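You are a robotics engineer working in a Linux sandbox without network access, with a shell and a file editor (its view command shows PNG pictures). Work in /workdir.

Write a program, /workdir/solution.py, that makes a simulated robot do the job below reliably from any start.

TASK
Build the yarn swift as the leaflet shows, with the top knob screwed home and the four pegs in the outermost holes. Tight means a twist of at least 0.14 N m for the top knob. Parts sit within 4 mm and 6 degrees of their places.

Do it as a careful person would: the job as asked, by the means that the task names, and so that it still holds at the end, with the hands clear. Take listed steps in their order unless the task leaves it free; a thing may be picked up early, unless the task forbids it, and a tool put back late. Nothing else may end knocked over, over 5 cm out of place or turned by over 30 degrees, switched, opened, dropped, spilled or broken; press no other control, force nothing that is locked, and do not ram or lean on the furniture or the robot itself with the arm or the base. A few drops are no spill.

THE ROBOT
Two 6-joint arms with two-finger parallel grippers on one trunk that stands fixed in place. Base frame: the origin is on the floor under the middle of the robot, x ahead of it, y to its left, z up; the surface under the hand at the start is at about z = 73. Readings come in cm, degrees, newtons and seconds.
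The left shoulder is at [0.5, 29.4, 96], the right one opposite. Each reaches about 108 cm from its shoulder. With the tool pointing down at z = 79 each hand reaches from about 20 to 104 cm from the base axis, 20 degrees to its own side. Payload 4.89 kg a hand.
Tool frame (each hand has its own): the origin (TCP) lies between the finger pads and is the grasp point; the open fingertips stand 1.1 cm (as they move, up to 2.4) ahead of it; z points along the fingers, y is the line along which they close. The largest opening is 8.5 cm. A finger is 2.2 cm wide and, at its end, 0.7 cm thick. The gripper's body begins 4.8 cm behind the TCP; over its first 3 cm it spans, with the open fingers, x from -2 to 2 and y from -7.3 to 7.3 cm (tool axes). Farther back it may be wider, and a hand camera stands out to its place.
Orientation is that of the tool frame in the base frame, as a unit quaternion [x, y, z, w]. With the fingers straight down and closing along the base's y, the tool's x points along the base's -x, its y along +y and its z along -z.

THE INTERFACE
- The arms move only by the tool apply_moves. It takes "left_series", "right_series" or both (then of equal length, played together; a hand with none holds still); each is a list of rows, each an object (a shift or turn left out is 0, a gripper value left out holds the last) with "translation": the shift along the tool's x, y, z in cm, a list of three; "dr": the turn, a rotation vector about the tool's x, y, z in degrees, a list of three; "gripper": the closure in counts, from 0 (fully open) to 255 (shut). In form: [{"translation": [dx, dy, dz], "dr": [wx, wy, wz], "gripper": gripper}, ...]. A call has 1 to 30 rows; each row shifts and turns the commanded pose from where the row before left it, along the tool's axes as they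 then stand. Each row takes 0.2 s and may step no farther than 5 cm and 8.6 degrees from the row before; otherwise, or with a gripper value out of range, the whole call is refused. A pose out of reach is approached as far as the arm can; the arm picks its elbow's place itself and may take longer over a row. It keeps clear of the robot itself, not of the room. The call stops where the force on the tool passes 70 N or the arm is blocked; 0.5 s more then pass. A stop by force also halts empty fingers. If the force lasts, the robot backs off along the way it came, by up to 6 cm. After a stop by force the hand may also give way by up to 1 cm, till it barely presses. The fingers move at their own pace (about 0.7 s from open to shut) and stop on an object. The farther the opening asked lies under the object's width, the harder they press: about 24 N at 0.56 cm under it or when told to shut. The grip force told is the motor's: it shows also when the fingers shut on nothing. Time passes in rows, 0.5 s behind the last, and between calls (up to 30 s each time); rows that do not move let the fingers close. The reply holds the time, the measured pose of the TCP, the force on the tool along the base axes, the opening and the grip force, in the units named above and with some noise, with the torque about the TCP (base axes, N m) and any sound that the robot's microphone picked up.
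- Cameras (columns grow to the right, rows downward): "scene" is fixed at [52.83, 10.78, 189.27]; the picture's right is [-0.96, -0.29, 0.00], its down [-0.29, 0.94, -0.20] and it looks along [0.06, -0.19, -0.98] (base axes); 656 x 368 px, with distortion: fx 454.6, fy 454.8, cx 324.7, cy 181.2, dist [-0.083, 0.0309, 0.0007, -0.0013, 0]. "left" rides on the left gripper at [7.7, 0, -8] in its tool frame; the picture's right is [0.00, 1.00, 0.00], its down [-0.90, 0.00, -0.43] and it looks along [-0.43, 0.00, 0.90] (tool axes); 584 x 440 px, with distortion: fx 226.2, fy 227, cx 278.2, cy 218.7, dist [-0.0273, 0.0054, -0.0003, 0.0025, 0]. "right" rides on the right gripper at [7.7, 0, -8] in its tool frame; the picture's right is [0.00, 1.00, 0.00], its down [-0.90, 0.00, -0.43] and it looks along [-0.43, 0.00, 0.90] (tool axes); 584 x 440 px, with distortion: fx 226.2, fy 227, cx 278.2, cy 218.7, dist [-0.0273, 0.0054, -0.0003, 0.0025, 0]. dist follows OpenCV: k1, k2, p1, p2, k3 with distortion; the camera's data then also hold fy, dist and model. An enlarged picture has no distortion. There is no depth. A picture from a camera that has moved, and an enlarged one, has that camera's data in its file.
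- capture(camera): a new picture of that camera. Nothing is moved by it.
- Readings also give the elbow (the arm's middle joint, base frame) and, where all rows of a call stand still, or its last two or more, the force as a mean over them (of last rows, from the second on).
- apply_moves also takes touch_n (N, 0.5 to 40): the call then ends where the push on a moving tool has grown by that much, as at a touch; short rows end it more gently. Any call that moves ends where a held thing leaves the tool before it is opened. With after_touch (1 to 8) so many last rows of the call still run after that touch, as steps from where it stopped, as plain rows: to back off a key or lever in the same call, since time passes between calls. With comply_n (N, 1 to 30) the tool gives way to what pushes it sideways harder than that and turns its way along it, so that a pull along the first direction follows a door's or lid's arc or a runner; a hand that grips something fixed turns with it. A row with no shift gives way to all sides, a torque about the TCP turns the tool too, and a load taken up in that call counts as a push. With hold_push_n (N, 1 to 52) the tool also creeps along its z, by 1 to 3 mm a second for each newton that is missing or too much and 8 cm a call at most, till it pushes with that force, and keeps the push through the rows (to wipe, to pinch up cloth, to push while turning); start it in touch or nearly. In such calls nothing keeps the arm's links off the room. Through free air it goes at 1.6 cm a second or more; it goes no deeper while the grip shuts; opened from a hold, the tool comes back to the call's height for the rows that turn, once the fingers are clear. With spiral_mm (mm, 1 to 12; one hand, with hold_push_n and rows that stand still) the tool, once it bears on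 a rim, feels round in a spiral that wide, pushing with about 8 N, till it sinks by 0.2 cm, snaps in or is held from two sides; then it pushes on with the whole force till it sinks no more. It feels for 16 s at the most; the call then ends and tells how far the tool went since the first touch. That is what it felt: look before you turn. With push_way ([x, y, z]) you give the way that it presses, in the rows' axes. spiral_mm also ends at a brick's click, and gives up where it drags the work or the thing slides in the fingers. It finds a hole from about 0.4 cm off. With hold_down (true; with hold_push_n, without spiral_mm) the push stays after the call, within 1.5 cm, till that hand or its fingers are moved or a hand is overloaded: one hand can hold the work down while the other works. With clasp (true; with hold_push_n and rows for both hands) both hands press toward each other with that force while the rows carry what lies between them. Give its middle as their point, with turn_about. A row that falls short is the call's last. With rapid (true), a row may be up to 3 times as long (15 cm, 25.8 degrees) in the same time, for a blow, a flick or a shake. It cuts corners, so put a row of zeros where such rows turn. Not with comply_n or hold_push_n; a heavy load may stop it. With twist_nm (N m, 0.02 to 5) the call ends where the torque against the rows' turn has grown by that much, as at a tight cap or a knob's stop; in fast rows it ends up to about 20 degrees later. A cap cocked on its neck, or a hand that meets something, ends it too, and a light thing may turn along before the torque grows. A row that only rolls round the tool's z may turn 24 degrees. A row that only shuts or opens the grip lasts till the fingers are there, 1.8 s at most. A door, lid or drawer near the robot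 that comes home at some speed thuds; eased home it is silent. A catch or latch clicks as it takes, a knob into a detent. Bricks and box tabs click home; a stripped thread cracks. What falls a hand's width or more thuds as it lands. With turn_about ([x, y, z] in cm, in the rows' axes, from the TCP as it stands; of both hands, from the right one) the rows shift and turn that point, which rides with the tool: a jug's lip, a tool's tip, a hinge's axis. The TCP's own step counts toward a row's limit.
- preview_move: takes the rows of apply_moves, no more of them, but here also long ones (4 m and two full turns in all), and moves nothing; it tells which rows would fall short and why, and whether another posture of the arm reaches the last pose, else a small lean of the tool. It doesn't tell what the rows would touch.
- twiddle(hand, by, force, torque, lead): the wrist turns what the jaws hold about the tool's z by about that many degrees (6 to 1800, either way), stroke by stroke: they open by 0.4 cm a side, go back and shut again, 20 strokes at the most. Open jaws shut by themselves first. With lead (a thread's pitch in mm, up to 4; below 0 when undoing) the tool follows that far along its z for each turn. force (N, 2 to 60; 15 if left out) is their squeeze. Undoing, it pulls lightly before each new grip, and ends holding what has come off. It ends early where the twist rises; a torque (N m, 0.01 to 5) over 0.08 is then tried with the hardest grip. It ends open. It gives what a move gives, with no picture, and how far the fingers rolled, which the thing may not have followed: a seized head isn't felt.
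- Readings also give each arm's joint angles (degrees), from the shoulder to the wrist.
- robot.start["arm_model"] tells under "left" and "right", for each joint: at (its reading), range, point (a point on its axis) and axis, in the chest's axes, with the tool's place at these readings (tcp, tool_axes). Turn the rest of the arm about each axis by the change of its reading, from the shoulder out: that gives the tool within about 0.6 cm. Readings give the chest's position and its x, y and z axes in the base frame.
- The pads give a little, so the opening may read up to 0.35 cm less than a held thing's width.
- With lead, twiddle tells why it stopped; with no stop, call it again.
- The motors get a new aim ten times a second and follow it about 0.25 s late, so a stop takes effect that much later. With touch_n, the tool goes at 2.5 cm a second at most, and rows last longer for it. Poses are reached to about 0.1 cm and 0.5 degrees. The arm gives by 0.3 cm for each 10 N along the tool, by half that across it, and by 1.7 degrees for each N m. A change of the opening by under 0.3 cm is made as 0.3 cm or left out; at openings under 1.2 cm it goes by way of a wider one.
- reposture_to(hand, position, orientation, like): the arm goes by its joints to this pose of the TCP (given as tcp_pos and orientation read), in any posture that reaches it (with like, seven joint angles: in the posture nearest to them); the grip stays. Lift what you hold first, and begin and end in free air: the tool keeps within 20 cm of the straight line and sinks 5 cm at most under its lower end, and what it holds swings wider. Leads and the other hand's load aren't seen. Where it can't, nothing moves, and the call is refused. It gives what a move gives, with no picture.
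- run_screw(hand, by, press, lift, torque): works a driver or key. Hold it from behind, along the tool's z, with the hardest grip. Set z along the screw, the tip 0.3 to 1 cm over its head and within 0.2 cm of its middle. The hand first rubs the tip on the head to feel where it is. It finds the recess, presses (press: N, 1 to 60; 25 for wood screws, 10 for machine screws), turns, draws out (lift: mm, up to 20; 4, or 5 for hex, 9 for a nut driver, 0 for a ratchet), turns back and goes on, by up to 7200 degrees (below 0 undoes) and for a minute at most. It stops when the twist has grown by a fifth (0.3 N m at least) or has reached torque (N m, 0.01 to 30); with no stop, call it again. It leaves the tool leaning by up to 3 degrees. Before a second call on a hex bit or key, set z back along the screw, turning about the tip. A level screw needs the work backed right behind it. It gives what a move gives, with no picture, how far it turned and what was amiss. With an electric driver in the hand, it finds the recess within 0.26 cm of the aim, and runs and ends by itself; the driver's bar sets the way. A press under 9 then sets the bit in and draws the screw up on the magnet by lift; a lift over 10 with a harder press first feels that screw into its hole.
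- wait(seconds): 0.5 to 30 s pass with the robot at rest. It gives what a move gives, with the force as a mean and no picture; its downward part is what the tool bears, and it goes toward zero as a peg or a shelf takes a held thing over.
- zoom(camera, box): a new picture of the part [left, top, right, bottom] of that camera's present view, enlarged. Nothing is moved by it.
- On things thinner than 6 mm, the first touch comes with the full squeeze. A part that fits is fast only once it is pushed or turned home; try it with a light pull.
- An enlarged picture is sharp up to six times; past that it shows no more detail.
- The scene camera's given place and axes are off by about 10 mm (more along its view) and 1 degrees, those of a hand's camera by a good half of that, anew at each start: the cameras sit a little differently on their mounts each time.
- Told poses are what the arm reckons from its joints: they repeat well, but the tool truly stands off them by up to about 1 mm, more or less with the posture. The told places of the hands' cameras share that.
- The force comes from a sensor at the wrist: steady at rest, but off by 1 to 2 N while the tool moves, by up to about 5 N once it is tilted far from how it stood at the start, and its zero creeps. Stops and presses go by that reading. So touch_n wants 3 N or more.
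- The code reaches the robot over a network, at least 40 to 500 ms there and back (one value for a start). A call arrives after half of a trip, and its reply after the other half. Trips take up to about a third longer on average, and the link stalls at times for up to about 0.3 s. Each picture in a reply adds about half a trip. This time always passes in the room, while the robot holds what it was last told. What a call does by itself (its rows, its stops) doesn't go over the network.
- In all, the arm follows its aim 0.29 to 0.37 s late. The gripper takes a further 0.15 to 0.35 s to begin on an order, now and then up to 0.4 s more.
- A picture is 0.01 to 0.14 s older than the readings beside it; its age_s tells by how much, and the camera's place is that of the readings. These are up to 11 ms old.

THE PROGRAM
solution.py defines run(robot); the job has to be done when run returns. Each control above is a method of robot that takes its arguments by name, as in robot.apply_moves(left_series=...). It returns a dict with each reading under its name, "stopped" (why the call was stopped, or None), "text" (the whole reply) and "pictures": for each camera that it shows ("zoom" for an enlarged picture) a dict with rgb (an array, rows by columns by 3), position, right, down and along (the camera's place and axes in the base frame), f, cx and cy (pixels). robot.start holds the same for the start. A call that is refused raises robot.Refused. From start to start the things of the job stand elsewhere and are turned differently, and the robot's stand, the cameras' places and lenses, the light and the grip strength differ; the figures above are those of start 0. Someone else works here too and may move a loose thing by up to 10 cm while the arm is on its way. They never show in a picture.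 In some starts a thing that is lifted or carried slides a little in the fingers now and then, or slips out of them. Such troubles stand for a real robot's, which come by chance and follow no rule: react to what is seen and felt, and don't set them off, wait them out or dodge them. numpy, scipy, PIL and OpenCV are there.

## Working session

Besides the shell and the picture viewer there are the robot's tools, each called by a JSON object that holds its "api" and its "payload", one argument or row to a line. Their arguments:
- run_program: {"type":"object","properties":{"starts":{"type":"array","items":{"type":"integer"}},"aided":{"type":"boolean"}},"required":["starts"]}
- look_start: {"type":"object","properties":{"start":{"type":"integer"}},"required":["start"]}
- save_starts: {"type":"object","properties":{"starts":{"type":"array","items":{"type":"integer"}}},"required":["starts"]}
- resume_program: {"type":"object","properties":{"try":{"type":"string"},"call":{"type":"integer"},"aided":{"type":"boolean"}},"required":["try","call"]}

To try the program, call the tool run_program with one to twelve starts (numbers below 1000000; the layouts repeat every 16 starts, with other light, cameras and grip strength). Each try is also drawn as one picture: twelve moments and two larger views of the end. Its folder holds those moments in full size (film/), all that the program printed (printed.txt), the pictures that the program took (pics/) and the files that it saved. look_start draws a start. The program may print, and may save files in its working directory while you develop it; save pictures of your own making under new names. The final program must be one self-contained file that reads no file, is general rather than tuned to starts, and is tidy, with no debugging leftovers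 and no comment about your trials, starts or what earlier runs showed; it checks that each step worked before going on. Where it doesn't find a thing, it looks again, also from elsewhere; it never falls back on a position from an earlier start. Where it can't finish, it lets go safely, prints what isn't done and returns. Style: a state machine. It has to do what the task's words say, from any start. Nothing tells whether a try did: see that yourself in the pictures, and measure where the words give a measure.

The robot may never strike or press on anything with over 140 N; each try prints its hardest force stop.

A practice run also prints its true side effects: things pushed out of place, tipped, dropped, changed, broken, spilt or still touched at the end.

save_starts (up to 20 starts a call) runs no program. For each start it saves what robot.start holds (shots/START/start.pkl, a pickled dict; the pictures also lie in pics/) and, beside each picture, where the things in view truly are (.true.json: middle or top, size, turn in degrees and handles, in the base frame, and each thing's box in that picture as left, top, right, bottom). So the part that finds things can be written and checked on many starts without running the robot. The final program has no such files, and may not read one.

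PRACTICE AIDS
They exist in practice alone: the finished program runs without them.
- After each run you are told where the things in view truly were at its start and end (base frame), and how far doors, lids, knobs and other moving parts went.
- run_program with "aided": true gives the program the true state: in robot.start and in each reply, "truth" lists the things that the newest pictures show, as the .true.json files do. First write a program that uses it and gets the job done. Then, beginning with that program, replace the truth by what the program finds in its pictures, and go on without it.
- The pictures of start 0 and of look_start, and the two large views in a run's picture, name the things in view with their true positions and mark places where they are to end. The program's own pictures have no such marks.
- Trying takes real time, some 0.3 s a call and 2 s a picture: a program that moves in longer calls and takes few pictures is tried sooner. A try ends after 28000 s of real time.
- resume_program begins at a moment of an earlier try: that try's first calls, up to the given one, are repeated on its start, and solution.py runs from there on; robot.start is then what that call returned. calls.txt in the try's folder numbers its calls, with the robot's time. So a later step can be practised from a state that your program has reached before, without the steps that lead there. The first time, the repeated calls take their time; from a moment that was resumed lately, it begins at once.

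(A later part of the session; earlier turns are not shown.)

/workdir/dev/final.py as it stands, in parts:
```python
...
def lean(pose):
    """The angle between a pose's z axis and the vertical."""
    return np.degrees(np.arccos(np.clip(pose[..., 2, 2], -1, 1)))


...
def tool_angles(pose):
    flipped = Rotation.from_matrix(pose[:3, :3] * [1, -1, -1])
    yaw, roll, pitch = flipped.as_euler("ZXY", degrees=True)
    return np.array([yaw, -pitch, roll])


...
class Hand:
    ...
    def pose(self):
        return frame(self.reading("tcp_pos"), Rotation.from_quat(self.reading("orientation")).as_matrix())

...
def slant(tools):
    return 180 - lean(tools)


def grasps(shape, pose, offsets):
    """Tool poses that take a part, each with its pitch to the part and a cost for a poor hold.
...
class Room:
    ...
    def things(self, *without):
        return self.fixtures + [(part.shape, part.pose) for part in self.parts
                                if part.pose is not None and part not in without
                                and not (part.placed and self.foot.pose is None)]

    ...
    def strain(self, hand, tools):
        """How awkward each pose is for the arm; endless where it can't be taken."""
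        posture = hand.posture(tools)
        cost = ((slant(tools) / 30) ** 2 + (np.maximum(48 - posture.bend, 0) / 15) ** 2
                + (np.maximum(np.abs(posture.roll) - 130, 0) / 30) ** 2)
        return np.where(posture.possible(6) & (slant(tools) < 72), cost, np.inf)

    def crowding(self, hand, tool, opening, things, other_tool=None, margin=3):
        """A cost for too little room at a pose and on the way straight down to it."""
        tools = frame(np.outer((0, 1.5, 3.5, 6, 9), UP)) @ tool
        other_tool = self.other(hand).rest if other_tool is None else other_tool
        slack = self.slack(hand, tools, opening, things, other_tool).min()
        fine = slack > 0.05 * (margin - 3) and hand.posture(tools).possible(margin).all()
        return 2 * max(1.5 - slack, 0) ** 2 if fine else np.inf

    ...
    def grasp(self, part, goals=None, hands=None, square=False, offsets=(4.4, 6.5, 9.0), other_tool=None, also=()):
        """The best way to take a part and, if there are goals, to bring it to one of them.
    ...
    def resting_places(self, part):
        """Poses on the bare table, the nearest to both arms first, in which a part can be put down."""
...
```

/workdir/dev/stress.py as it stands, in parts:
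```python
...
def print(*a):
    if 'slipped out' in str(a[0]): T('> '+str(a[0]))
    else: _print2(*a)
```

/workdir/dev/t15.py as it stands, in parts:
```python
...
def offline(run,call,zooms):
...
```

```bash
cd /workdir && cat src/g_build.py
```

```text
# ---------------------------------------------------------------- the job

class State(Enum):
    SURVEY = "survey"
    CHOOSE = "choose"
    SEARCH = "search"
    SITE = "site"
    PICK = "pick"
    SET_ASIDE = "set_aside"
    PLACE = "place"
    CHECK = "check"
    TIGHTEN = "tighten"
    PRESS = "press"
    RECOVER = "recover"
    FINISH = "finish"
    DONE = "done"


class Builder:
    """The state machine; each state is the method of its name and returns the next state."""

    PATIENCE = 10
    KNOB_TORQUE, THREAD_PITCH_MM = 0.2, 1.0
    HARDEST_PUSH = 40.0

    def __init__(self, robot):
        self.bench = Bench(robot)
        self.foot = self.bench.foot
        self.part, self.hand = self.foot, None
        self.setbacks = Counter()
        self.stumbles = 0
        self.push = 18.0

    def run(self):
        state = State.SURVEY
        while state is not State.DONE:
            try:
                state = getattr(self, state.value)()
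            except Setback as setback:
                print(f"Setback in {state.value}: {setback}.")
                self.setbacks[self.part] += 1
                self.stumbles += 1
                state = State.RECOVER
            if state is not State.DONE and self.setbacks[self.part] >= self.PATIENCE:
                state = State.FINISH

    def survey(self):
        bench = self.bench
        bench.take_overview()
        for hand in bench.hands:
            hand.rise(max(hand.rest[2, 3] - hand.pose[2, 3], 0))
            hand.move(hand.rest, 4.0)
        bench.take_overview()
        bench.map_room()
        for hand in bench.hands:
            if not hand.calibrated:
                bench.calibrate(hand)
        bench.search()
        return State.CHOOSE

    def choose(self):
        """Goes on with the first step of the leaflet that isn't done."""
        for part in self.bench.parts:
            self.part = part
            if part.pose is None:
                return State.SEARCH
            if not part.placed:
                return State.SITE if part is self.foot else State.PLACE if part is self.held() else State.PICK
            if part.shape is KNOB and not part.fast:
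                return State.TIGHTEN
            if part.shape is PEG and not part.fast and all(peg.placed for peg in self.pair()):
                return State.PRESS
        return State.FINISH

    def held(self):
        return self.hand and self.hand.part

    def pair(self):
        return [part for part in self.bench.parts if part.shape is PEG and part.base is self.part.base]

    def search(self):
        self.bench.search()
        if self.part.pose is None:
            raise Setback(f"the {self.part.name} was not found")
        return State.CHOOSE

    def site(self):
        """Leaves the foot where it is if the swift has room there, else shifts it."""
        bench, foot = self.bench, self.foot
        hand = self.hand if self.held() else min(bench.hands, key=lambda each: each.span(foot.middle))
        bench.map_bare_table(hand)
        views = bench.look_at(hand, FOOT, foot.pose)
        bench.refit(foot, views)
        site = bench.best_site()
        if gap(site, foot.pose) > 1 or abs(wrap(heading(site) - heading(foot.pose))) > 2:
            if self.held():
                return State.SET_ASIDE
            grasp = bench.grasp(foot, site[None], [hand])
            if grasp.hand:
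                self.hand = hand
                bench.take(grasp, views)
                start, end = hand.pose, site @ inv(hand.hold)
                hand.rise(0.3)
                hand.play(hand.rows(hand.path(hand.pose, shift(z=0.3) @ end, 0.5)), touch_n=10)
                hand.feel(frame((*hand.pose[:2, 3], start[2, 3] - 0.1), hand.pose[:3, :3]), 0.2)
                foot.pose = levelled(foot.pose)
                self.let_go(hand)
                bench.refit(foot, bench.look_at(hand, FOOT, foot.pose))
        foot.placed = True
        print("The foot stands ready.")
        return State.CHOOSE

    def let_go(self, hand):
        hand.release()
        hand.rise(4.0, 1.0)

    def plan_pick(self, part):
        """A grasp that brings a part to its place or else to the table, and the state after it."""
        grasp = self.bench.carrying_grasp(part)
        if grasp.hand:
            return grasp, State.PLACE
        grasp = self.bench.grasp(part, self.bench.resting_places(part))
        if grasp.hand:
            return grasp, State.SET_ASIDE
        raise Setback(f"no hand can take the {part.name}")

    def pick(self):
        bench, part = self.bench, self.part
        if part.shape is PEG:
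            bench.allot_pegs()
        views = bench.look_at(self.plan_pick(part)[0].hand, part.shape, part.pose)
        bench.refit(part, views)
        grasp, state = self.plan_pick(part)
        self.hand = hand = grasp.hand
        bench.take(grasp, views)
        if part.shape is PEG and lean(part.pose) < 10 and part.pose[2, 3] < TABLE + 2:
            bench.fixtures.append((COLLAR, levelled(part.pose)))
        hand.rise(4.0, 0.7)
        bench.refit_hold(hand, bench.views_of_work(hand))
        self.stumbles = 0
        return state

    def set_aside(self):
        """Puts the held part down, to take it afresh from there."""
        bench, hand = self.bench, self.hand
        self.setbacks[hand.part] += 1
        self.stumbles = 0
        tool = bench.setting_down(hand)
        bench.go(hand, shift(z=3) @ tool)
        hand.feel(shift(z=-1) @ tool, 0.3)
        self.let_go(hand)
        return State.CHOOSE

    def align(self, height, tolerance):
        """Brings the held part to hang so many cm over where it enters its base."""
        bench, hand = self.bench, self.hand
        part = hand.part
        for _ in range(4):
            views = bench.views_of_work(hand)
            bench.refit_hold(hand, views)
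            bench.refit(part.base, views)
            goal = shift(z=part.entry + height) @ spun_like(part.shape, part.goal(), part.pose)
            error = inv(goal) @ part.pose
            askew = max(lean(error), abs(heading(error)))
            if norm(error[:2, 3]) < tolerance and abs(error[2, 3]) < 0.4 and askew < 12 * tolerance:
                break
            if error[2, 3] < -height:
                hand.rise(-error[2, 3])
            hand.move(goal @ inv(hand.hold), 1.0)

    def lower(self):
        """Slides the held part down the axle and tells whether it has gone as far as it should."""
        hand = self.hand
        part = hand.part
        seat = part.level_goal()[2, 3]
        bottom = shift(z=seat - 0.2 - part.pose[2, 3]) @ hand.pose
        allowed = {KNOB: 0.85, WASHER: 0.6}.get(part.shape, 0.3)
        for force in (5.0, 9.0, 14.0):
            hand.feel(bottom, 0.3, force)
            if part.pose[2, 3] - seat < allowed:
                return True
        return False

    def stick(self):
        """Starts the held peg in its hole and tells whether it sticks there.

        The arm rocks down under the push; it follows the peg back up only if that is in.
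        """
        bench, hand = self.bench, self.hand
        peg = hand.part
        rim = shift(z=peg.level_goal()[2, 3] + TENON - peg.pose[2, 3]) @ hand.pose
        hand.feel(shift(z=-1.8) @ rim, 0.25, 3.5)
        hand.move(shift(z=0.25) @ rim, 0.4)
        views = bench.views_of_work(hand)
        bench.refit(peg.base, views)
        bench.refit_hold(hand, views)
        tip = apply(inv(peg.base.pose @ peg.seat), peg.pose[:3, 3])
        if norm(tip[:2]) > 0.3 or tip[2] > TENON:
            return False
        hand.move(shift(z=max(tip[2] - TENON, -0.7)) @ rim, 0.4)
        return True

    def place(self):
        bench, hand, part = self.bench, self.hand, self.part
        tool, _ = bench.placing(hand, part, hand.hold, part.goal() @ spins(part.shape))
        if tool is None or (part.shape is KNOB and slant(tool) > 4):
            return State.SET_ASIDE
        try:
            bench.go(hand, shift(z=part.entry + 3) @ tool)
            self.align(3, 0.25)
            self.align(0.7, 0.07)
            home = self.stick() if part.shape is PEG else self.lower()
        except Slip as slip:
            if norm((part.last_pose - part.goal())[:2, 3]) > 3:
                raise
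            print(f"Just over its place, {slip}.")
            part.pose = part.last_pose
            hand.rise(4.0, 1.0)
            return State.CHECK
        if not home:
            hand.rise(part.goal()[2, 3] + part.entry + 3 - part.pose[2, 3], 0.7)
            raise Setback(f"the {part.name} did not go home")
        if part.shape is KNOB:
            self.twiddle(hand, 540)
            hand.rise(4.0, 1.0)
        else:
            self.let_go(hand)
        return State.CHECK

    def offset(self, hand, part):
        """Measures a part on the swift and returns its pose relative to its seat."""
        bench, shape = self.bench, part.shape
        views = bench.look(hand, part.goal()[:3, 3] + shape.height / 2 * UP, (20, 7.5), 27, (40, 40))
        bench.refit(part.base, views)
        things, seat = bench.things(part), spun_like(shape, part.goal(), part.pose)
        heights = (0, 0.5, 1.0) if shape is PEG else (0,)
        result = best_fit(fit(shape, shift(z=height) @ guess, views, things, reach=0.5)
                          for guess in (part.pose, seat) for height in heights)
        if result.quality < 0.6:
            heights, yaws = lattice(np.arange(0, part.entry, 0.25),
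                                    np.arange(-90, 90) if isinstance(shape, Bar) else [0]).T
            guess = likeliest(shape, seat @ level(np.outer(heights, UP), yaws), views, 0.15)
            result = best_fit([result, fit(shape, guess, views, things)])
        colour = max(view.has(shape.colour, apply(result.pose, shape.probes)).mean() for view in views)
        if result.quality < GOOD or colour < 0.5:
            part.lose()
            raise Setback(f"the {part.name} is not on the swift")
        part.pose = result.pose
        return inv(spun_like(shape, part.base.pose @ part.seat, part.pose)) @ part.pose

    def check(self):
        part = self.part
        offset = self.offset(self.hand, part)
        raised = {KNOB: 0.8, PEG: TENON}.get(part.shape, 0.25)
        if norm(offset[:2, 3]) > 0.3 or offset[2, 3] > raised or lean(offset) > 8 or abs(heading(offset)) > 6:
            raise Setback(f"the {part.name} is not in its place")
        part.placed = True
        print(f"The {part.name} is on.")
        return State.CHOOSE

    def twiddle(self, hand, angle):
        """Screws the knob on and tells whether it has reached its torque. The hand ends open."""
        hand.part = None
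        reply = self.bench.link.call("twiddle", hand=hand.side, by=angle, force=15,
                                     torque=self.KNOB_TORQUE, lead=self.THREAD_PITCH_MM)
        return "rose to the torque" in (reply["stopped"] or "")

    def plan_tighten(self):
        """A grasp for the knob and, if the other hand has room, one that steadies a foot."""
        bench, knob, plans = self.bench, self.part, []
        for hand in bench.hands:
            grasp = bench.grasp(knob, hands=[hand], square=True)
            for bar in bench.parts[:2] if grasp.hand else ():
                plans.append((grasp, bench.grasp(bar, hands=[bench.other(hand)], offsets=(9.5, 11.0),
                                                 other_tool=grasp.tool, also=[(SWEEP, knob.pose)])))
        if not plans:
            raise Setback("no hand reaches the knob")
        return min(plans, key=lambda plan: plan[0].cost + min(plan[1].cost, 100))

    def tighten(self):
        """Screws the knob home while the other hand keeps the feet from turning along."""
        bench, knob = self.bench, self.part
        grasp, steady = self.plan_tighten()
        hand, helper = grasp.hand, steady.hand
        knob_views = bench.look_at(hand, KNOB, knob.pose)
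        if helper:
            bench.take(steady, bench.look_at(helper, steady.part.shape, steady.part.pose))
        bench.take(grasp, knob_views)
        tight = any(self.twiddle(hand, 720) for _ in range(5))
        hand.rise(4.0, 1.0)
        if helper:
            bench.park(hand)
            self.let_go(helper)
        if self.offset(hand, knob)[2, 3] > 0.25 or not tight:
            raise Setback("the knob is not home")
        knob.fast = True
        print("The knob is tight.")
        return State.CHOOSE

    def plan_press(self):
        """Grasps for the two pegs of an arm, one for each hand."""
        bench, plans = self.bench, []
        for hand, (peg, mate) in product(bench.hands, permutations(self.pair())):
            first = bench.grasp(peg, hands=[hand])
            if first.hand:
                plans.append((first, bench.grasp(mate, hands=[bench.other(hand)], other_tool=first.tool)))
        plans = [plan for plan in plans if plan[1].hand]
        if not plans:
            raise Setback("the hands can't reach both pegs")
        return min(plans, key=lambda plan: plan[0].cost + plan[1].cost)

    def move_both(self, changes):
        """Moves both hands at once and returns the mean upward force on them."""
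        hands = self.bench.hands
        series = {f"{hand.side}_series": hand.rows([change @ hand.pose]) + [{}] * 3
                  for hand, change in zip(hands, changes)}
        if self.bench.link.call("apply_moves", **series)["stopped"]:
            raise Setback("the hands were stopped at the pegs")
        return np.mean([hand.reading("contact_force")[2] for hand in hands])

    def push_home(self):
        """Pushes the two held pegs down, harder while they are short of their seats, and eases off."""
        hands, waist = self.bench.hands, PEG.waist * UP
        ways = np.array([apply(hand.part.level_goal(), waist) - apply(hand.part.pose, waist) for hand in hands])
        seats = [hand.pose[2, 3] + way[2] for hand, way in zip(hands, ways)]
        rest = self.move_both([frame()] * 2)
        for step in range(24):
            force = self.move_both(frame(ways / 5) if step < 5 else [shift(z=-0.2)] * 2) - rest
            short = max(hand.pose[2, 3] - seat for hand, seat in zip(hands, seats))
            if force > (self.push if short < 0.3 else self.HARDEST_PUSH):
                break
        for _ in range(20):
            if force > 3:
                force = self.move_both([shift(z=0.2)] * 2) - rest

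    def square_arms(self):
        """Turns the arms, by the two held pegs, back to where the leaflet shows them."""
        arm = self.part.base
        drift = wrap(heading(self.foot.pose) + 45 - heading(arm.pose), 90)
        centre = frame(arm.pose[:3, 3])
        step = centre @ turn("z", 2 * np.sign(drift)) @ inv(centre)
        for _ in range(min(int(abs(drift) / 2), 7)):
            self.move_both([step] * 2)
            self.bench.put(arm, step @ arm.pose)

    def press(self):
        """Pushes an arm's two pegs home at once, so that each holds the arm against the other."""
        bench, views = self.bench, {}
        for grasp in self.plan_press():
            peg = grasp.part
            views[peg] = bench.look(grasp.hand, peg.middle, (18, 8), 28)
            bench.refit(peg.base, views[peg])
            bench.refit(peg, views[peg])
        plan = self.plan_press()
        for grasp in plan:
            bench.take(grasp, views[grasp.part])
        self.push_home()
        if all(part.placed for part in bench.parts):
            self.square_arms()
        for grasp in plan:
            grasp.hand.release()
        for grasp in plan:
            grasp.hand.rise(5.0, 1.0)
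        offsets = [self.offset(grasp.hand, grasp.part) for grasp in plan[::-1]]
        if any(offset[2, 3] > 0.3 or lean(offset) > 4.5 for offset in offsets):
            self.push = min(self.push + 10, self.HARDEST_PUSH)
            raise Setback("a peg is not home")
        for peg in self.pair():
            peg.fast = True
        print(f"Both pegs of the {self.part.base.name} are home.")
        return State.CHOOSE

    def recover(self):
        """Lets go of what stands on its own, lifts the hands clear, and goes on."""
        for hand in self.bench.hands:
            if hand.part and (hand.part.placed or hand.part is self.foot):
                self.let_go(hand)
        if not all(hand.calibrated for hand in self.bench.hands):
            return State.SURVEY
        if self.held() and self.held().shape is not PEG and self.stumbles > 2:
            return State.SET_ASIDE
        return State.CHOOSE

    def finish(self):
        """Leaves both hands empty and clear, and tells what is done."""
        for hand in self.bench.hands:
            with suppress(Setback):
                if hand.part and not hand.part.placed:
                    self.hand = hand
                    self.set_aside()
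            with suppress(Setback):
                if hand.part and not hand.part.placed:
                    hand.feel(shift(z=TABLE - lowest(hand.part.shape, hand.part.pose)) @ hand.pose)
                if hand.part:
                    self.let_go(hand)
                self.bench.park(hand)
        undone = [part.name for part in self.bench.parts
                  if not part.placed or (part.shape in (KNOB, PEG) and not part.fast)]
        print("Not done: " + ", ".join(undone) + "." if undone else "The yarn swift is built.")
        return State.DONE


def run(robot):
    Builder(robot).run()
```

```bash
cd /workdir && cat dev/hook.py dev/stress.py dev/tr.sh dev/t15.py dev/mk.sh; for r in 120 114 125 119; do echo "== $r"; cat runs/018_start$r/printed.txt | head -60; done
```

```text
# ---- DEV HOOK
import pickle, time, traceback
TRACE=[]; TAP=[None]
def _pack(r):
    r=dict(r)
    if r.get('pictures'): r['pictures']={k:dict(p,rgb=cv2.imencode('.png',np.ascontiguousarray(p['rgb']))[1]) for k,p in r['pictures'].items()}
    return r
class Tap:
    def __init__(s,robot):
        s.robot=robot; s.start=robot.start; s.Refused=robot.Refused; s.log=[('start',{},_pack(robot.start))]; s.truth=robot.start.get('truth'); s.t=0
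    def __getattr__(s,name):
        def call(**k):
            try: r=getattr(s.robot,name)(**k)
            except s.robot.Refused as e: s.log.append((name,k,{'refused':str(e)})); raise
            s.log.append((name,k,_pack(r))); s.t=r.get('t',s.t)
            if r.get('pictures'): s.truth=r.get('truth')
            if r.get('stopped') or 'touch_n' in k or name=='twiddle':
                h=k.get('hand') or ('left' if 'left_series' in k else 'right')
                T('   %s %s z%.2f F%s w%.2f %s'%(name[:5],h[0],r[h+'_tcp_pos'][2],r[h+'_contact_force'],r[h+'_grip_width'],(r['stopped'] or '')[:40]))
            return r
        return call
def T(x): TRACE.append('%4d %5.0f %s'%(len(TAP[0].log)-1,TAP[0].t,x))
NAMES={FOOT:'swift foot',CROSS:'cross foot',SPACER:'spacer',WASHER:'brass washer',KNOB:'top knob',PEG:'yarn peg',LOWER_ARM:'swift arm',UPPER_ARM:'swift arm'}
def _v(a): return '['+' '.join('%.2f'%x for x in a)+']'
def _err(shape,pose):
    if pose is None: return 'None'
    c=apply(pose,UP*(3.8 if shape is FOOT else shape.height/2)); out='at %s y%.0f l%.1f'%(_v(c),heading(pose),lean(pose))
    ts=[t for t in TAP[0].truth or [] if t['name']==NAMES[shape]]
    if ts:
        t=min(ts,key=lambda t:norm(c-t['centre'])); out+=' E%s tl%d'%(_v(c-t['centre']),t['tilt'])
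        if isinstance(shape,Bar): out+=' dy%.1f'%wrap(heading(pose)-t['yaw'],180)
    return out
def _wrap(cls,name,after):
    f=getattr(cls,name)
    def g(s,*a,**k):
        try: r=f(s,*a,**k)
        except Setback as e: T(' ! %s: %s'%(name,e)); raise
        x=after(s,r,*a,**k)
        if x: T(x)
        return r
    setattr(cls,name,g)
for _s in State:
    if _s is not State.DONE: _wrap(Builder,_s.value,lambda s,r,_s=_s:None if _s is State.CHOOSE else '%s %s -> %s'%(_s.name,s.part.name,r.name))
_wrap(Bench,'refit',lambda s,r,part,*a,**k:'  refit %s q%.2f %s'%(part.name[:6],r.quality,_err(part.shape,part.pose)))
_wrap(Bench,'refit_hold',lambda s,r,hand,*a,**k:'  hold %s q%.2f %s in %s'%(hand.part.name[:6],r.quality,_err(hand.part.shape,hand.part.pose),_v(hand.hold[:3,3])))
_wrap(Bench,'identify',lambda s,r,hand,rough,*a:'  ident %s q%.2f %s; left %d'%(NAMES[rough.shape],rough.likeness,_err(rough.shape,rough.pose),len(s.missing())))
_wrap(Bench,'calibrate',lambda s,r,hand:'  calib %s %s %s'%(hand.side,_v(hand.mount[:3,3]),_v(Rotation.from_matrix(hand.mount[:3,:3]).as_rotvec(degrees=True))))
_wrap(Bench,'take',lambda s,r,g,*a:'  took %s %s ang %s w%.2f'%(g.part.name[:6],g.hand.side,_v(tool_angles(g.hand.pose)),g.hand.reading('grip_width')))
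_wrap(Builder,'offset',lambda s,r,hand,part:'  offset %s %s l%.1f y%.1f %s'%(part.name[:6],_v(r[:3,3]),lean(r),heading(r),_err(part.shape,part.pose)))
_wrap(Builder,'stick',lambda s,r:'  stick %s tip %s'%(r,_v((lambda t:t*[1,1,.5]+[0,0,(.25+TENON)/2] if r else t)(apply(inv(s.part.base.pose@s.part.seat),s.part.pose[:3,3])))))
_wrap(Builder,'move_both',lambda s,r,*a:'   both F %s z %s'%(_v([h.reading('contact_force')[2] for h in s.bench.hands]),_v([h.pose[2,3] for h in s.bench.hands])))
_wrap(Builder,'plan_tighten',lambda s,r:'  tighten %s %.1f helper %.1f'%(r[0].hand.side,r[0].cost,r[1].cost))
SNAPS={}; RESUME=None
SHAPES=dict(LEAFLET=LEAFLET,WALL=WALL,COLLAR=COLLAR)
def snap(B):
    b=B.bench; ix=lambda p:None if p is None else b.parts.index(p)
    return dict(parts=[{k:v for k,v in vars(p).items() if k not in('shape','base','seat','entry','name')} for p in b.parts],
      hands=[(h.mount,h.calibrated,ix(h.part),h.hold) for h in b.hands],fixtures=[([k for k,v in SHAPES.items() if v is sh][0],P) for sh,P in b.fixtures],
      table=b.table,area=b.area,bare=b.bare,hand=B.hand and b.hands.index(B.hand),readings={k:v for k,v in b.link.readings.items() if k not in('pictures','text','truth','arm_model')},
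      lens={k:(dict(p,rgb=None),p['rgb'].shape) for k,p in b.link.robot.start['pictures'].items()})
def restore(B,S):
    b=B.bench
    for p,d in zip(b.parts,S['parts']): vars(p).update(d)
    for h,(m,c,i,hold) in zip(b.hands,S['hands']): h.mount,h.calibrated,h.part,h.hold=m,c,None if i is None else b.parts[i],hold
    b.fixtures=[(SHAPES[k],P) for k,P in S['fixtures']]; b.table,b.bare,b.area,b.searches=S['table'],S['bare'],S.get('area',cv2.dilate(S['table'].astype(np.uint8),np.ones((15,15),np.uint8))>0),1; B.hand=None if S['hand'] is None else b.hands[S['hand']]
    B.survey=lambda: State.CHOOSE
_choose=Builder.choose
def _snapping(s):
    SNAPS[len(TAP[0].log)-1]=pickle.dumps(snap(s)); return _choose(s)
Builder.choose=_snapping
def run(robot):
    tap=TAP[0]=Tap(robot); t0=time.process_time(); S=RESUME and pickle.loads(RESUME)
    if S: tap.start=dict(S['readings'],pictures={k:dict(p,rgb=np.zeros(sh,np.uint8)) for k,(p,sh) in S['lens'].items()}); tap.log[0]=('resume',S,_pack(tap.start))
    B=TAP[1:]=[Builder(tap)]; B[0].PATIENCE=globals().get('PAT',B[0].PATIENCE)
    if S: restore(B[0],S)
    try: B[0].run()
    except Exception as e:
        if type(e).__name__!='EndOfLog': print(traceback.format_exc()[-700:]); T(traceback.format_exc())
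    finally:
        print('t %.0f calls %d cpu %.0f'%(tap.t,len(tap.log),time.process_time()-t0))
        if type(robot).__name__!='Replay':
            open('trace.txt','w').write('\n'.join(TRACE)+'\n'); pickle.dump(SNAPS,open('snaps.pkl','wb'))
            for i in range(0,len(tap.log),250): pickle.dump(tap.log[i:i+250],open('log%02d.pkl'%(i//250),'wb'))
_say=print
def print(*a):
    T('> '+str(a[0]))
    if not str(a[0]).startswith(('The ','Both')) or 'built' in a[0]: _say(*a)

# ---- DEV: practise recovery by letting go of some parts on the way
PLAN={}; SEEN=set(); RNG=[]
_play=Hand.play
def _dropping(s,rows,**o):
    p=s.part
    if not RNG: RNG.append(np.random.default_rng(int(1e4*abs(s.link.robot.start['pictures']['scene']['position'][0]))))
    if p is not None and p.base is not None and not p.placed and 'gripper' not in rows[0]:
        if p not in SEEN:
            SEEN.add(p); g=RNG[0]
            if g.random()<DROP: PLAN[p]=int(g.integers(5,25) if g.random()<.65 else g.integers(25,70))
        if p in PLAN and PLAN[p]<len(rows):
            k=PLAN.pop(p); first=[dict(r) for r in rows[:k+3]]; first[k]['gripper']=int((8.53-s.opening-1.0)/.0335)
            T('  DROP %s at %s'%(p.name,_v(p.pose[:3,3])))
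            return _play(s,first+[{},{'gripper':255},{},{}],**o) or (len(rows)>k+3 and _play(s,rows[k+3:],**o))
        if p in PLAN: PLAN[p]-=len(rows)
    return _play(s,rows,**o)
Hand.play=_dropping
_print2=print
def print(*a):
    if 'slipped out' in str(a[0]): T('> '+str(a[0]))
    else: _print2(*a)
#!/bin/bash
# tr.sh run from to [grep]
awk -v a=$2 -v b=$3 '$1>=a && $1<=b' /workdir/runs/$1/trace.txt | grep -E "${4:-.}" | sed -E 's/  */ /g; s/-?0\.00/0/g; s/ at \[[^]]*\]//; s/stopped in row ([0-9]+).*/STOP\1/; s/^ ?([0-9]+) [0-9]+ /\1 /; s/([ [-])0\./\1./g' | cut -c1-130
exec(open('/workdir/dev/replay.py').read())
def offline(run,call,zooms):
    log=loadlog(run); S=pickle.load(open(f'/workdir/runs/{run}/snaps.pkl','rb')); S=pickle.loads(S[max(k for k in S if k<=call)])
    r=Replay(run); tap=TAP[0]=Tap(r); B=Builder(tap); restore(B,S); b=B.bench; vs=[]
    for i in zooms:
        j=i
        while 'left_tcp_pos' not in log[j][2]: j-=1
        b.link.readings=log[j][2]; h=b.hands[log[i][1]['camera']=='right']; tap.truth=log[i][2].get('truth')
        vs.append(pview(picture(log,i),h.mount,[s for e in b.hands for s in e.solids()]))
    return B,b,vs,log
if __name__=='__main__':
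    log=loadlog('015_start13'); z=[i for i in range(456,463) if log[i][0]=='zoom']; print(z)
    for d in (np.eye(4),level((6,-4,0),0)):
        B,b,vs,log=offline('015_start13',440,z[::2]); b.put(b.foot,d@b.foot.pose@turn('z',-20*(d[0,3]>0))); b.foot.lose(); b.look=lambda *a:vs; t=time.time(); b.find_swift(); _say(time.time()-t,TRACE[-2:])
#!/bin/bash
cd /workdir; cat src/[a-g]_*.py > dev/final.py
if [ "$1" = final ]; then cp dev/final.py solution.py; else cat dev/final.py dev/hook.py > solution.py; fi
python -c "import solution" && rm -rf __pycache__
== 120
Setback in pick: the cross foot is not where it was.
Setback in pick: no hand can take the knob.
Setback in pick: no hand can take the knob.
Setback in pick: no hand can take the knob.
Setback in pick: no hand can take the knob.
Setback in pick: no hand can take the knob.
Not done: knob, peg in the lower arm, peg in the lower arm, peg in the upper arm, peg in the upper arm.
t 951 calls 468 cpu 121
== 114
Setback in press: the peg in the lower arm is not where it was.
Setback in place: the lower arm is not where it was.
Setback in search: the lower arm is not where it was.
Setback in search: the lower arm is not where it was.
Setback in search: the lower arm is not where it was.
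Setback in search: the lower arm is not where it was.
Setback in search: the lower arm is not where it was.
Not done: foot, peg in the lower arm, peg in the lower arm, peg in the upper arm, peg in the upper arm.
t 1337 calls 657 cpu 167
== 125
Setback in tighten: the foot is not where it was.
Setback in place: the peg in the upper arm did not go home.
Setback in place: the peg in the upper arm did not go home.
Setback in place: the peg in the upper arm did not go home.
Setback in place: the peg in the upper arm did not go home.
Setback in place: the peg in the upper arm did not go home.
Not done: peg in the upper arm, peg in the upper arm.
t 1658 calls 876 cpu 120
== 119
Setback in place: the peg in the upper arm did not go home.
Setback in place: the peg in the upper arm did not go home.
Setback in place: the peg in the upper arm did not go home.
Setback in check: the peg in the upper arm is not on the swift.
Setback in place: the peg in the upper arm did not go home.
Setback in place: the peg in the upper arm did not go home.
Setback in place: the peg in the upper arm did not go home.
The yarn swift is built.
t 2082 calls 1107 cpu 459
```

```bash
cd /workdir && cat dev/t22.py dev/t21.py dev/mock.py dev/sv.py dev/mkres.py; ls runs/018_start120 | head -30; df -h /workdir | tail -1
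```

```text
# quality and likeness of true things in identify views, and of false ones
import sys
args=sys.argv[1:]
exec(open('/workdir/dev/t15.py').read().split("if __name__")[0])
import re
INV={v:k for k,v in NAMES.items()}
for n in args:
    run='017_start'+n; log=loadlog(run); out=[]
    for l in open(f'/workdir/runs/{run}/trace.txt'):
        m=re.match(r'\s*(\d+)\s+\d+\s+ident rough (.*) q(\S+) at \[(.*?)\] y(\S+) l(\S+) E\[(.*?)\]',l)
        if not m or m[2]!='yarn peg' or len(out)>13: continue
        i=int(m[1]); c=np.array(m[4].split(),float); E=norm(np.array(m[7].split(),float)); ln=float(m[6])
        B,b,vs,_=offline(run,max(i,200) if i>200 else 200,[i-2,i])
        bars=[(p.shape,p.pose) for p in b.parts if p.pose is not None and isinstance(p.shape,Bar)]
        if ln<20: g=level(c-5.75*UP,0); r=home_in(PEG,g,vs,bars)
        else:
            g=frame(c)@turn('z',np.arange(0,180,2))@tipped(PEG,90,0); r=home_in(PEG,likeliest(PEG,g,vs,.15),vs,bars)
        ts=[t for t in TAP[0].truth if t['name']=='yarn peg']; e=min([norm(apply(r.pose,5.65*UP)-t['centre']) for t in ts] or [99])
        out.append('%s%s%d/%d'%('*' if e<.5 else '','L' if ln>20 else '',100*r.quality,100*r.likeness)+('(l%.0f)'%lean(r.pose) if ln>20 and e<.5 else ''))
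    print(n,' '.join(out))
exec(open('/workdir/dev/t15.py').read().split("if __name__")[0])
B,b,vs,log=offline('017_start97',714,[])
b.link.readings=log[712][2] if 'left_tcp_pos' in log[712][2] else log[711][2]
h=b.hands[1]; part=h.part; print(part.name,part.goal()[:3,3],h.span(part.goal()[:3,3]), b.fixtures[0][1][:3,3],heading(b.fixtures[0][1]))
def detail(h,tool,opening,things):
    tools=frame(np.outer((0,1.5,3.5,6,9),UP))@tool; f,body=gripper(opening); P=h.posture(tools)
    links=[(sh.distance(apply(inv(pose),P.balls[:,4:]))-sh.berth).min()-7 for sh,pose in things]
    return 'ang %s fing %.1f body %.1f link %.1f bend %.0f roll %.0f'%(tool_angles(tool).round(),separation(f,tools,things).min(),separation(body,tools,things).min(),min(links),P.bend.min(),P.roll[0])
for t in (part.goal()@spins(PEG)@inv(h.hold))[::2]: print(detail(h,shift(z=.7)@t,3.4,b.things(part)))
B,b,vs,log=offline('017_start101',459,[]); b.link.readings=log[460][2]
part=b.parts[7]; print(part.pose[:3,3],apply(part.pose,10.6*UP),b.foot.pose[:3,3],heading(b.foot.pose))
import sys,os
exec(open('/workdir/dev/vt.py').read())
for f in sorted(glob.glob('/workdir/src/[d-g]_*.py')): exec(compile(open(f).read(),f,'exec'))
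class Fake:
    class Refused(Exception): pass
    def __init__(s,n):
        s.start=pickle.load(open(f'/workdir/shots/{n}/start.pkl','rb')); s.r=dict(s.start); s.t=0; s.calls=0; s.pics=0; s.turns=0
    def apply_moves(s,left_series=None,right_series=None,**k):
        r=dict(s.r); s.calls+=1
        for side,rows in (('left',left_series),('right',right_series)):
            if not rows: continue
            T=frame(r[side+'_tcp_pos'],Rotation.from_quat(r[side+'_orientation']).as_matrix())
            assert len(rows)<=30
            for row in rows:
                d=np.array(row.get('translation',[0,0,0.])); w=np.array(row.get('dr',[0,0,0.]))
                if norm(d)>5 or norm(w)>8.6: raise s.Refused(f'{d} {w}')
                T=T@frame(d,Rotation.from_rotvec(w,degrees=True).as_matrix())
                if 'gripper' in row:
                    o=max(8.53-0.0335*row['gripper'],0)
                    if row['gripper']>250:
                        p=min((p for p in s.b.parts if p.pose is not None),key=lambda p:p.shape.distance(apply(inv(p.pose),T[:3,3]))); o=p.shape.width-.1
                    r[side+'_grip_width']=o
            r[side+'_tcp_pos']=T[:3,3].tolist(); r[side+'_orientation']=Rotation.from_matrix(T[:3,:3]).as_quat().tolist()
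            r[side+'_contact_force']=[0,0,max(0,(83.8+10.6-5.75-.3-T[2,3])*14)]
        s.t+=.2*len(left_series or right_series)+.9
        r['stopped']=None; s.r=r; return r
    def twiddle(s,hand,**k):
        s.turns+=k['by']; s.t+=k['by']/12; r=dict(s.r); r['stopped']='rose to the torque' if s.turns>2000 else ''; r[hand+'_grip_width']=4.4; s.r=r; return r
class MB(Bench):
    def site_faults(s,f): return s.room_faults(f)+s.reach_faults(f)
    def view(s,*a): s.link.robot.pics+=1; s.link.robot.t+=.6; return None
    def take_overview(s): s.overview=[View(p) for p in start_pics(s.n).values()]
    def calibrate(s,h): h.calibrated=True
    def map_bare_table(s,hand):
        s.bare=s.inside(s.table,CELLS)>2
        s.bare&=LEAFLET.distance(apply(inv(s.fixtures[0][1]),CELLS+UP))>2
        for t in LAY[s.n%16]:
            if t['name'] in('parts board','swift arm'): s.bare&=box_distance(apply(inv(level(t['centre'],t['yaw'])),CELLS*[1,1,0]+UP*t['centre'][2]),np.zeros(3),np.array(t['size'])/2)>(0 if t['name']!='swift arm' else 2)
    def search(s):
        s.searches+=1
        arms=[LOWER_ARM,UPPER_ARM]
        for t in LAY[s.n%16]:
            sh={'swift foot':FOOT,'cross foot':CROSS,'spacer':SPACER,'brass washer':WASHER,'top knob':KNOB,'yarn peg':PEG}.get(t['name'])
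            if t['name']=='swift arm': sh=arms[t['tilt']>90]; t=dict(t,tilt=0)
            if sh and s.missing(sh):
                P=level(t['centre'],t['yaw'])@turn('z',90*FLIP*(t['tilt']>5))@turn('y',t['tilt'])@shift(z=-t['size'][2]/2)
                if 5<t['tilt'] and sh.extent<5:
                    bd=min((u for u in LAY[s.n%16] if u['name']=='parts board'),key=lambda u:norm(np.subtract(u['centre'],t['centre']))); Bp=level(bd['centre'],bd['yaw']); q=apply(inv(Bp),np.array(t['centre']))
                    dirn=bd['yaw']+((0 if q[0]>0 else 180) if abs(q[0])-8.5>abs(q[1])-16 else (90 if q[1]>0 else -90))
                    P=level(t['centre'],dirn)@turn('y',t['tilt'])@shift(z=-t['size'][2]/2)
                if sh is FOOT: P[2,3]=73
                s.put(s.missing(sh)[0],P)
        if s.missing(): print('missing',[p.name for p in s.missing()]); raise SystemExit
    def refit(s,part,views,reach=0): pass
    def refit_hold(s,hand,views): pass
class MBuilder(Builder):
    def offset(s,hand,part):
        s.bench.look(hand,part.goal()[:3,3]+min(part.shape.height/2,3)*UP,(18,7),27,(40,40))
        part.pose=spun_like(part.shape,part.base.pose@part.seat,part.pose); return np.eye(4)
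    def lower(s):
        h=s.hand; h.feel(shift(z=h.part.level_goal()[2,3]-h.part.pose[2,3])@h.pose,.3); return True
    stick=lower
    def pick(s):
        st=Builder.pick(s); h=s.hand
        s.log.append('%s:%s%s p%d s%d'%(s.part.name[:3],h.side[0].upper(),'' if st is State.PLACE else '*',tool_angles(h.pose)[1],slant(h.pose))); return st
    def plan_tighten(s):
        r=Builder.plan_tighten(s); s.log.append('TIGHT %s %.1f/%.1f'%(r[0].hand.side[0],r[0].cost,r[1].cost)); return r
    def site(s):
        a=s.foot.pose.copy(); f=None; st=Builder.site(s); s.log.append('site %.0f/%.0f fault %.1f->%.1f'%(gap(a,s.foot.pose),wrap(heading(a)-heading(s.foot.pose)),*s.bench.site_faults(np.array([a,s.foot.pose])))); return st
_print=print
def print(*a,**k):
    if str(a[0]).startswith(('The ','Both')) and 'built' not in a[0]: return
    _print(*a,**k)
FLIP=int(os.environ.get('FLIP',0))
for n in [int(a) for a in sys.argv[1:]]:
    r=Fake(n); B=MBuilder(r); B.bench=b=MB(r); b.n=n; B.foot=B.part=b.foot; r.b=b; B.log=[]; B.PATIENCE=2
    t0=time.time(); print('==',n)
    try: B.run()
    except SystemExit: pass
    print('  ','; '.join(B.log)); print('   sim %.0fs calls %d pics %d cpu %.0fs'%(r.t,r.calls,r.pics,time.time()-t0))
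# sv.py run cols width call call ... : montage of logged zooms
import sys
args=sys.argv[1:]
exec(open('/workdir/dev/replay.py').read())
log=loadlog(args[0]); cols,w=int(args[1]),int(args[2]); ims=[]
for a in args[3:]:
    i=int(a)
    while log[i][0]!='zoom': i-=1
    im=picture(log,i)['rgb'][...,::-1]; im=cv2.resize(im,(w,int(w*im.shape[0]/im.shape[1])),interpolation=cv2.INTER_AREA); cv2.putText(im,str(i),(4,16),0,.55,(0,255,255),1); ims.append(im)
h=max(i.shape[0] for i in ims); ims=[np.pad(i,((0,h-i.shape[0]),(0,0),(0,0))) for i in ims]
while len(ims)%cols: ims.append(0*ims[0])
cv2.imwrite('/workdir/dev/m.png',np.vstack([np.hstack(ims[i:i+cols]) for i in range(0,len(ims),cols)]))
import sys,pickle,zlib,base64,subprocess
run=sys.argv[1]; S=pickle.load(open(f'/workdir/runs/{run}/snaps.pkl','rb')); call=max(k for k in S if k<=int(sys.argv[2])); print('call',call)
subprocess.run('/workdir/dev/mk.sh')
open('/workdir/solution.py','a').write('\nimport zlib,base64\nRESUME=zlib.decompress(base64.b64decode(%r))\n'%base64.b64encode(zlib.compress(S[call]))+'\n'.join(sys.argv[3:])+'\n')
calls.txt
film
film.png
log00.pkl
log01.pkl
pics
printed.txt
snaps.pkl
solution.py
trace.txt
/dev/vda        252G  7.5G   74G  10% /
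```

```bash
cd /workdir && cat > dev/t24.py <<'E'
exec(open('/workdir/dev/t15.py').read().split("if __name__")[0])
B,b,vs,log=offline('018_start120',467,[])
k=b.parts[6]; print(k.pose.round(2), lean(k.pose)); 
j=max(i for i in range(len(log)) if 'left_tcp_pos' in log[i][2]); b.link.readings=log[j][2]
g=b.grasp(k); print('plain',g.cost, g.hand and (g.hand.side,tool_angles(g.tool)))
P=b.resting_places(k); print(len(P), np.unique(P[:,:3,3].round(),axis=0), lean(P[:3]))
tools,pitches,costs=grasps(k.shape,k.pose,(4.4,))
print(len(tools), np.unique(pitches))
for h in b.hands:
    ok=[i for i in range(len(tools)) if b.strain(h,tools[i:i+1])[0]<np.inf and b.crowding(h,tools[i],4.5,b.things(k))<np.inf]
    print(h.side,len(ok),np.unique(pitches[ok]), np.unique(slant(tools[ok]).round()))
E
python dev/t24.py; grep -n "knob" runs/018_start120/trace.txt | head -20; grep -n "knob" runs/015_start8/trace.txt | head -20
```

```text
[[  0.22   0.72   0.66  54.01]
 [ -0.14   0.69  -0.71 -40.18]
 [ -0.97   0.07   0.25  74.47]
 [  0.     0.     0.     1.  ]] 75.32946195516116
plain 5.359006743793858 ('right', array([140.99,   3.18, -28.93]))
72 [[ 44.  -6.  73.]
 [ 48. -10.  73.]
 [ 48.  -6.  73.]
 [ 52. -14.  73.]
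 [ 52. -10.  73.]
 [ 56. -14.  73.]] [0. 0. 0.]
88 [-130. -120. -110. -100.  -90.  -80.  -70.  -60.  -50.  -40.  -30.  -20.   20.   30.   40.   50.   60.   70.   80.   90.  100.  110.  120.  130.]
left 0 [] []
right 8 [-90. -80. -70. -60.  80.  90. 100.] [21. 29. 30. 32. 33.]
10:  73   160   ident top knob q0.40 at [55.19 -41.30 74.73] y-7 l2.5 E[0.29 -0.20 -0.07] tl76; left 3
169: 466   939  ! pick: no hand can take the knob
170: 466   939 > Setback in pick: no hand can take the knob.
171: 466   939 RECOVER knob -> CHOOSE
172: 466   939  ! pick: no hand can take the knob
173: 466   939 > Setback in pick: no hand can take the knob.
174: 466   939 RECOVER knob -> CHOOSE
175: 466   939  ! pick: no hand can take the knob
176: 466   939 > Setback in pick: no hand can take the knob.
177: 466   939 RECOVER knob -> CHOOSE
178: 466   939  ! pick: no hand can take the knob
179: 466   939 > Setback in pick: no hand can take the knob.
180: 466   939 RECOVER knob -> CHOOSE
181: 466   939  ! pick: no hand can take the knob
182: 466   939 > Setback in pick: no hand can take the knob.
183: 467   951 > Not done: knob, peg in the lower arm, peg in the lower arm, peg in the upper arm, peg in the upper arm.
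184: 467   951 FINISH knob -> DONE
13:  93   210   ident rough top knob q0.44 at [55.01 -41.24 74.55] y-3 l7.0 E[0.11 -0.14 -0.25] tl76; left 0
154: 420   723   refit knob q0.76 at [54.89 -41.15 74.84] y-29 l75.2 E[-0.01 -0.05 0.04] tl76
156: 426   744   refit knob q0.73 at [54.92 -41.16 74.76] y-4 l75.4 E[0.02 -0.06 -0.04] tl76
158: 436   760   took knob right ang [-43.52 -15.12 14.44] w3.55
159: 439   762   hold knob q0.80 at [54.93 -41.13 78.76] y-0 l75.7 E[-0.07 -0.03 -0.04] tl76 in [-1.67 0.01 2.32]
160: 439   762 PICK knob -> SET_ASIDE
162: 443   776 SET_ASIDE knob -> CHOOSE
163: 447   784   refit knob q0.85 at [44.99 -4.97 74.49] y-30 l0.3 E[-0.01 -0.07 -0.01] tl0
165: 455   800   refit knob q0.84 at [44.98 -4.97 74.47] y-30 l0.3 E[-0.02 -0.07 -0.03] tl0
167: 465   816   took knob right ang [-149.98 -0.17 -0.19] w3.55
168: 468   818   hold knob q0.83 at [44.96 -5.00 78.49] y-150 l0.2 E[-0.04 -0.10 -0.01] tl0 in [0.01 0.00 3.32]
169: 468   818 PICK knob -> PLACE
170: 471   822   hold knob q0.82 at [69.38 3.99 85.16] y-158 l0.4 E[-0.02 -0.11 0.06] tl0 in [0.01 -0.02 3.33]
172: 477   828   hold knob q0.81 at [69.29 4.22 85.14] y-158 l0.3 E[-0.01 -0.08 0.04] tl0 in [0.03 0.02 3.28]
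174: 479   828   hold knob q0.82 at [69.29 4.22 85.15] y-158 l0.3 E[-0.01 -0.08 0.05] tl0 in [0.03 0.02 3.27]
176: 485   835   hold knob q0.84 at [69.37 4.16 82.77] y-158 l0.4 E[-0.03 -0.04 0.07] tl0 in [0.02 -0.01 3.29]
178: 491   842   hold knob q0.83 at [69.46 4.24 82.83] y-158 l0.3 E[-0.04 -0.06 0.03] tl0 in [0.02 -0.01 3.30]
180: 494   844   hold knob q0.84 at [69.30 4.24 82.83] y-158 l0.2 E[0.00 -0.06 0.03] tl0 in [0.03 0.00 3.29]
184: 497   891 PLACE knob -> CHECK
186: 503   897   offset knob [-0.01 -0.01 0.52] l0.1 y0.0 at [69.36 4.23 81.55] y-163 l0.2 E[0.06 -0.07 -0.05] tl0
```

```bash
cd /workdir && dev/tr.sh 018_start114 480 660 | head -90
```

```text
481 hold peg in q0.75 y135 l0.5 E[-.04 .02 -.01] tl0 in [.12 -.05 11.32]
481 PICK peg in the lower arm -> PLACE
484 hold peg in q0.82 y141 l0.1 E[-.07 .01 .04] tl1 in [.09 -.08 11.30]
484 refit lower q0.60 y-175 l0.2 E[-.05 -.12 -.07] tl0 dy-.1
487 hold peg in q0.82 y141 l0.1 E[-.12 0 .02] tl1 in [.09 -.09 11.31]
487 refit lower q0.62 y-175 l0.3 E[.03 -.15 -.07] tl180 dy89.9
489 hold peg in q0.82 y141 l0.1 E[-.12 0 .02] tl1 in [.09 -.09 11.31]
489 refit lower q0.62 y-175 l0.4 E[.03 -.14 -.07] tl180 dy89.9
492 hold peg in q0.82 y141 l0.1 E[-.08 .06 .03] tl1 in [.09 -.03 11.32]
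492 refit lower q0.59 y-175 l0.3 E[-.05 -.10 -.07] tl0 dy-.1
493 apply l z89.71 F[.6, .4, 2.8] w1.95 STOP10
496 refit lower q0.61 y-175 l0.8 E[-.01 -.02 -.07] tl1 dy0.2
496 hold peg in q0.81 y141 l0.5 E[-.10 .07 .04] tl0 in [0 .01 11.33]
497 stick True tip [-.03 -.15 1.56]
499 PLACE peg in the lower arm -> CHECK
505 refit lower q0.73 y-175 l0.6 E[0 -.11 -.09] tl0 dy-.3
505 offset peg in [0 -.01 1.33] l1.2 y0.0 y154 l0.6 E[.05 -.05 -.07] tl1
505 > The peg in the lower arm is on.
505 CHECK peg in the lower arm -> CHOOSE
509 refit peg in q0.69 y7 l0.1 E[-.03 -.02 .08] tl0
512 apply l z88.91 F[-.8, 1.4, .8] w3.71 
517 refit peg in q0.67 y17 l0.1 E[-.04 -.03 .05] tl0
522 apply l z85.41 F[-.6, 1.0, 1.2] w3.71 
524 took peg in left ang [135.39 -10.06 .34] w1.95
527 hold peg in q0.60 y135 l0.6 E[-.07 .11 .11] tl0 in [1.85 .09 11.13]
527 PICK peg in the lower arm -> PLACE
530 hold peg in q0.80 y155 l0.1 E[-.09 .04 .08] tl1 in [1.86 .08 11.11]
530 refit lower q0.66 y-176 l0.4 E[-.04 .02 -.06] tl0 dy-.5
533 hold peg in q0.82 y155 l0.1 E[-.13 -.02 .10] tl1 in [1.87 .06 11.10]
533 refit lower q0.67 y-175 l0.4 E[-.05 0 -.06] tl0 dy-.5
535 hold peg in q0.82 y155 l0.2 E[-.14 -.02 .10] tl1 in [1.87 .06 11.10]
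535 refit lower q0.68 y-175 l0.3 E[-.05 0 -.06] tl0 dy-.5
538 hold peg in q0.80 y155 l0.1 E[-.10 .06 0] tl1 in [1.88 .04 11.10]
538 refit lower q0.70 y-175 l0.4 E[-.08 .01 -.06] tl0 dy-.5
539 apply l z89.46 F[-.6, .4, 1.8] w1.95 STOP10
542 refit lower q0.75 y-175 l1.2 E[.01 .02 -.06] tl178 dy89.7
542 hold peg in q0.82 y155 l0.8 E[-.11 .02 -.06] tl1 in [1.97 .06 11.15]
543 stick True tip [-.04 -.02 1.39]
545 PLACE peg in the lower arm -> CHECK
551 refit lower q0.67 y-175 l0.3 E[.04 -.02 -.09] tl180 dy89.8
551 offset peg in [-.01 -.02 1.24] l1.3 y-.0 y151 l1.6 E[.03 -.04 -.07] tl1
551 > The peg in the lower arm is on.
551 CHECK peg in the lower arm -> CHOOSE
557 refit lower q0.67 y-175 l0.4 E[.04 -.02 -.09] tl180 dy89.8
557 refit peg in q0.82 y163 l1.6 E[.03 -.04 -.07] tl1
564 refit lower q0.75 y-175 l0.3 E[-.02 -.09 -.04] tl180 dy89.8
564 refit peg in q0.77 y161 l0.7 E[0 .02 .07] tl1
572 refit peg in q0.80 y171 l1.6 E[.03 -.05 -.07] tl1
577 apply l z90.48 F[-.5, .8, .6] w3.71 
582 took peg in left ang [164.95 -8.26 -.51] w1.95
589 ! refit: the peg in the lower arm is not where it was
589 ! take: the peg in the lower arm is not where it was
589 ! press: the peg in the lower arm is not where it was
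589 > Setback in press: the peg in the lower arm is not where it was.
591 RECOVER peg in the lower arm -> CHOOSE
603 ident yarn peg q0.74 y-33 l0.7 E[-.06 -.01 -.03] tl1; left 0
603 SEARCH peg in the lower arm -> CHOOSE
607 refit peg in q0.80 y-44 l0.6 E[-.06 .03 0] tl1
614 refit peg in q0.81 y-43 l0.7 E[-.07 .03 0] tl1
619 apply l z90.65 F[-.5, .3, .9] w3.71 
624 took peg in left ang [164.83 .26 -.20] w1.95
627 hold peg in q0.72 y165 l10.1 E[.01 .02 -1.08] tl6 in [-1.60 .15 12.45]
627 PICK peg in the lower arm -> PLACE
630 hold peg in q0.68 y170 l8.4 E[.02 .04 -1.18] tl5 in [-3.39 .20 12.12]
630 ! refit: the lower arm is not where it was
630 ! place: the lower arm is not where it was
630 > Setback in place: the lower arm is not where it was.
630 RECOVER peg in the lower arm -> CHOOSE
634 ! refit: the lower arm is not where it was
634 ! search: the lower arm is not where it was
634 > Setback in search: the lower arm is not where it was.
634 RECOVER foot -> CHOOSE
639 ! refit: the lower arm is not where it was
639 ! search: the lower arm is not where it was
639 > Setback in search: the lower arm is not where it was.
639 RECOVER foot -> CHOOSE
643 ! refit: the lower arm is not where it was
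643 ! search: the lower arm is not where it was
643 > Setback in search: the lower arm is not where it was.
643 RECOVER foot -> CHOOSE
647 ! refit: the lower arm is not where it was
647 ! search: the lower arm is not where it was
647 > Setback in search: the lower arm is not where it was.
647 RECOVER foot -> CHOOSE
651 ! refit: the lower arm is not where it was
651 ! search: the lower arm is not where it was
651 > Setback in search: the lower arm is not where it was.
651 ! set_aside: the left hand has no clear way
652 apply l z89.89 F[-.2, -.2, 1.7] w1.95 STOP13
656 > Not done: foot, peg in the lower arm, peg in the lower arm, peg in the upper arm, peg in the upper arm.
```

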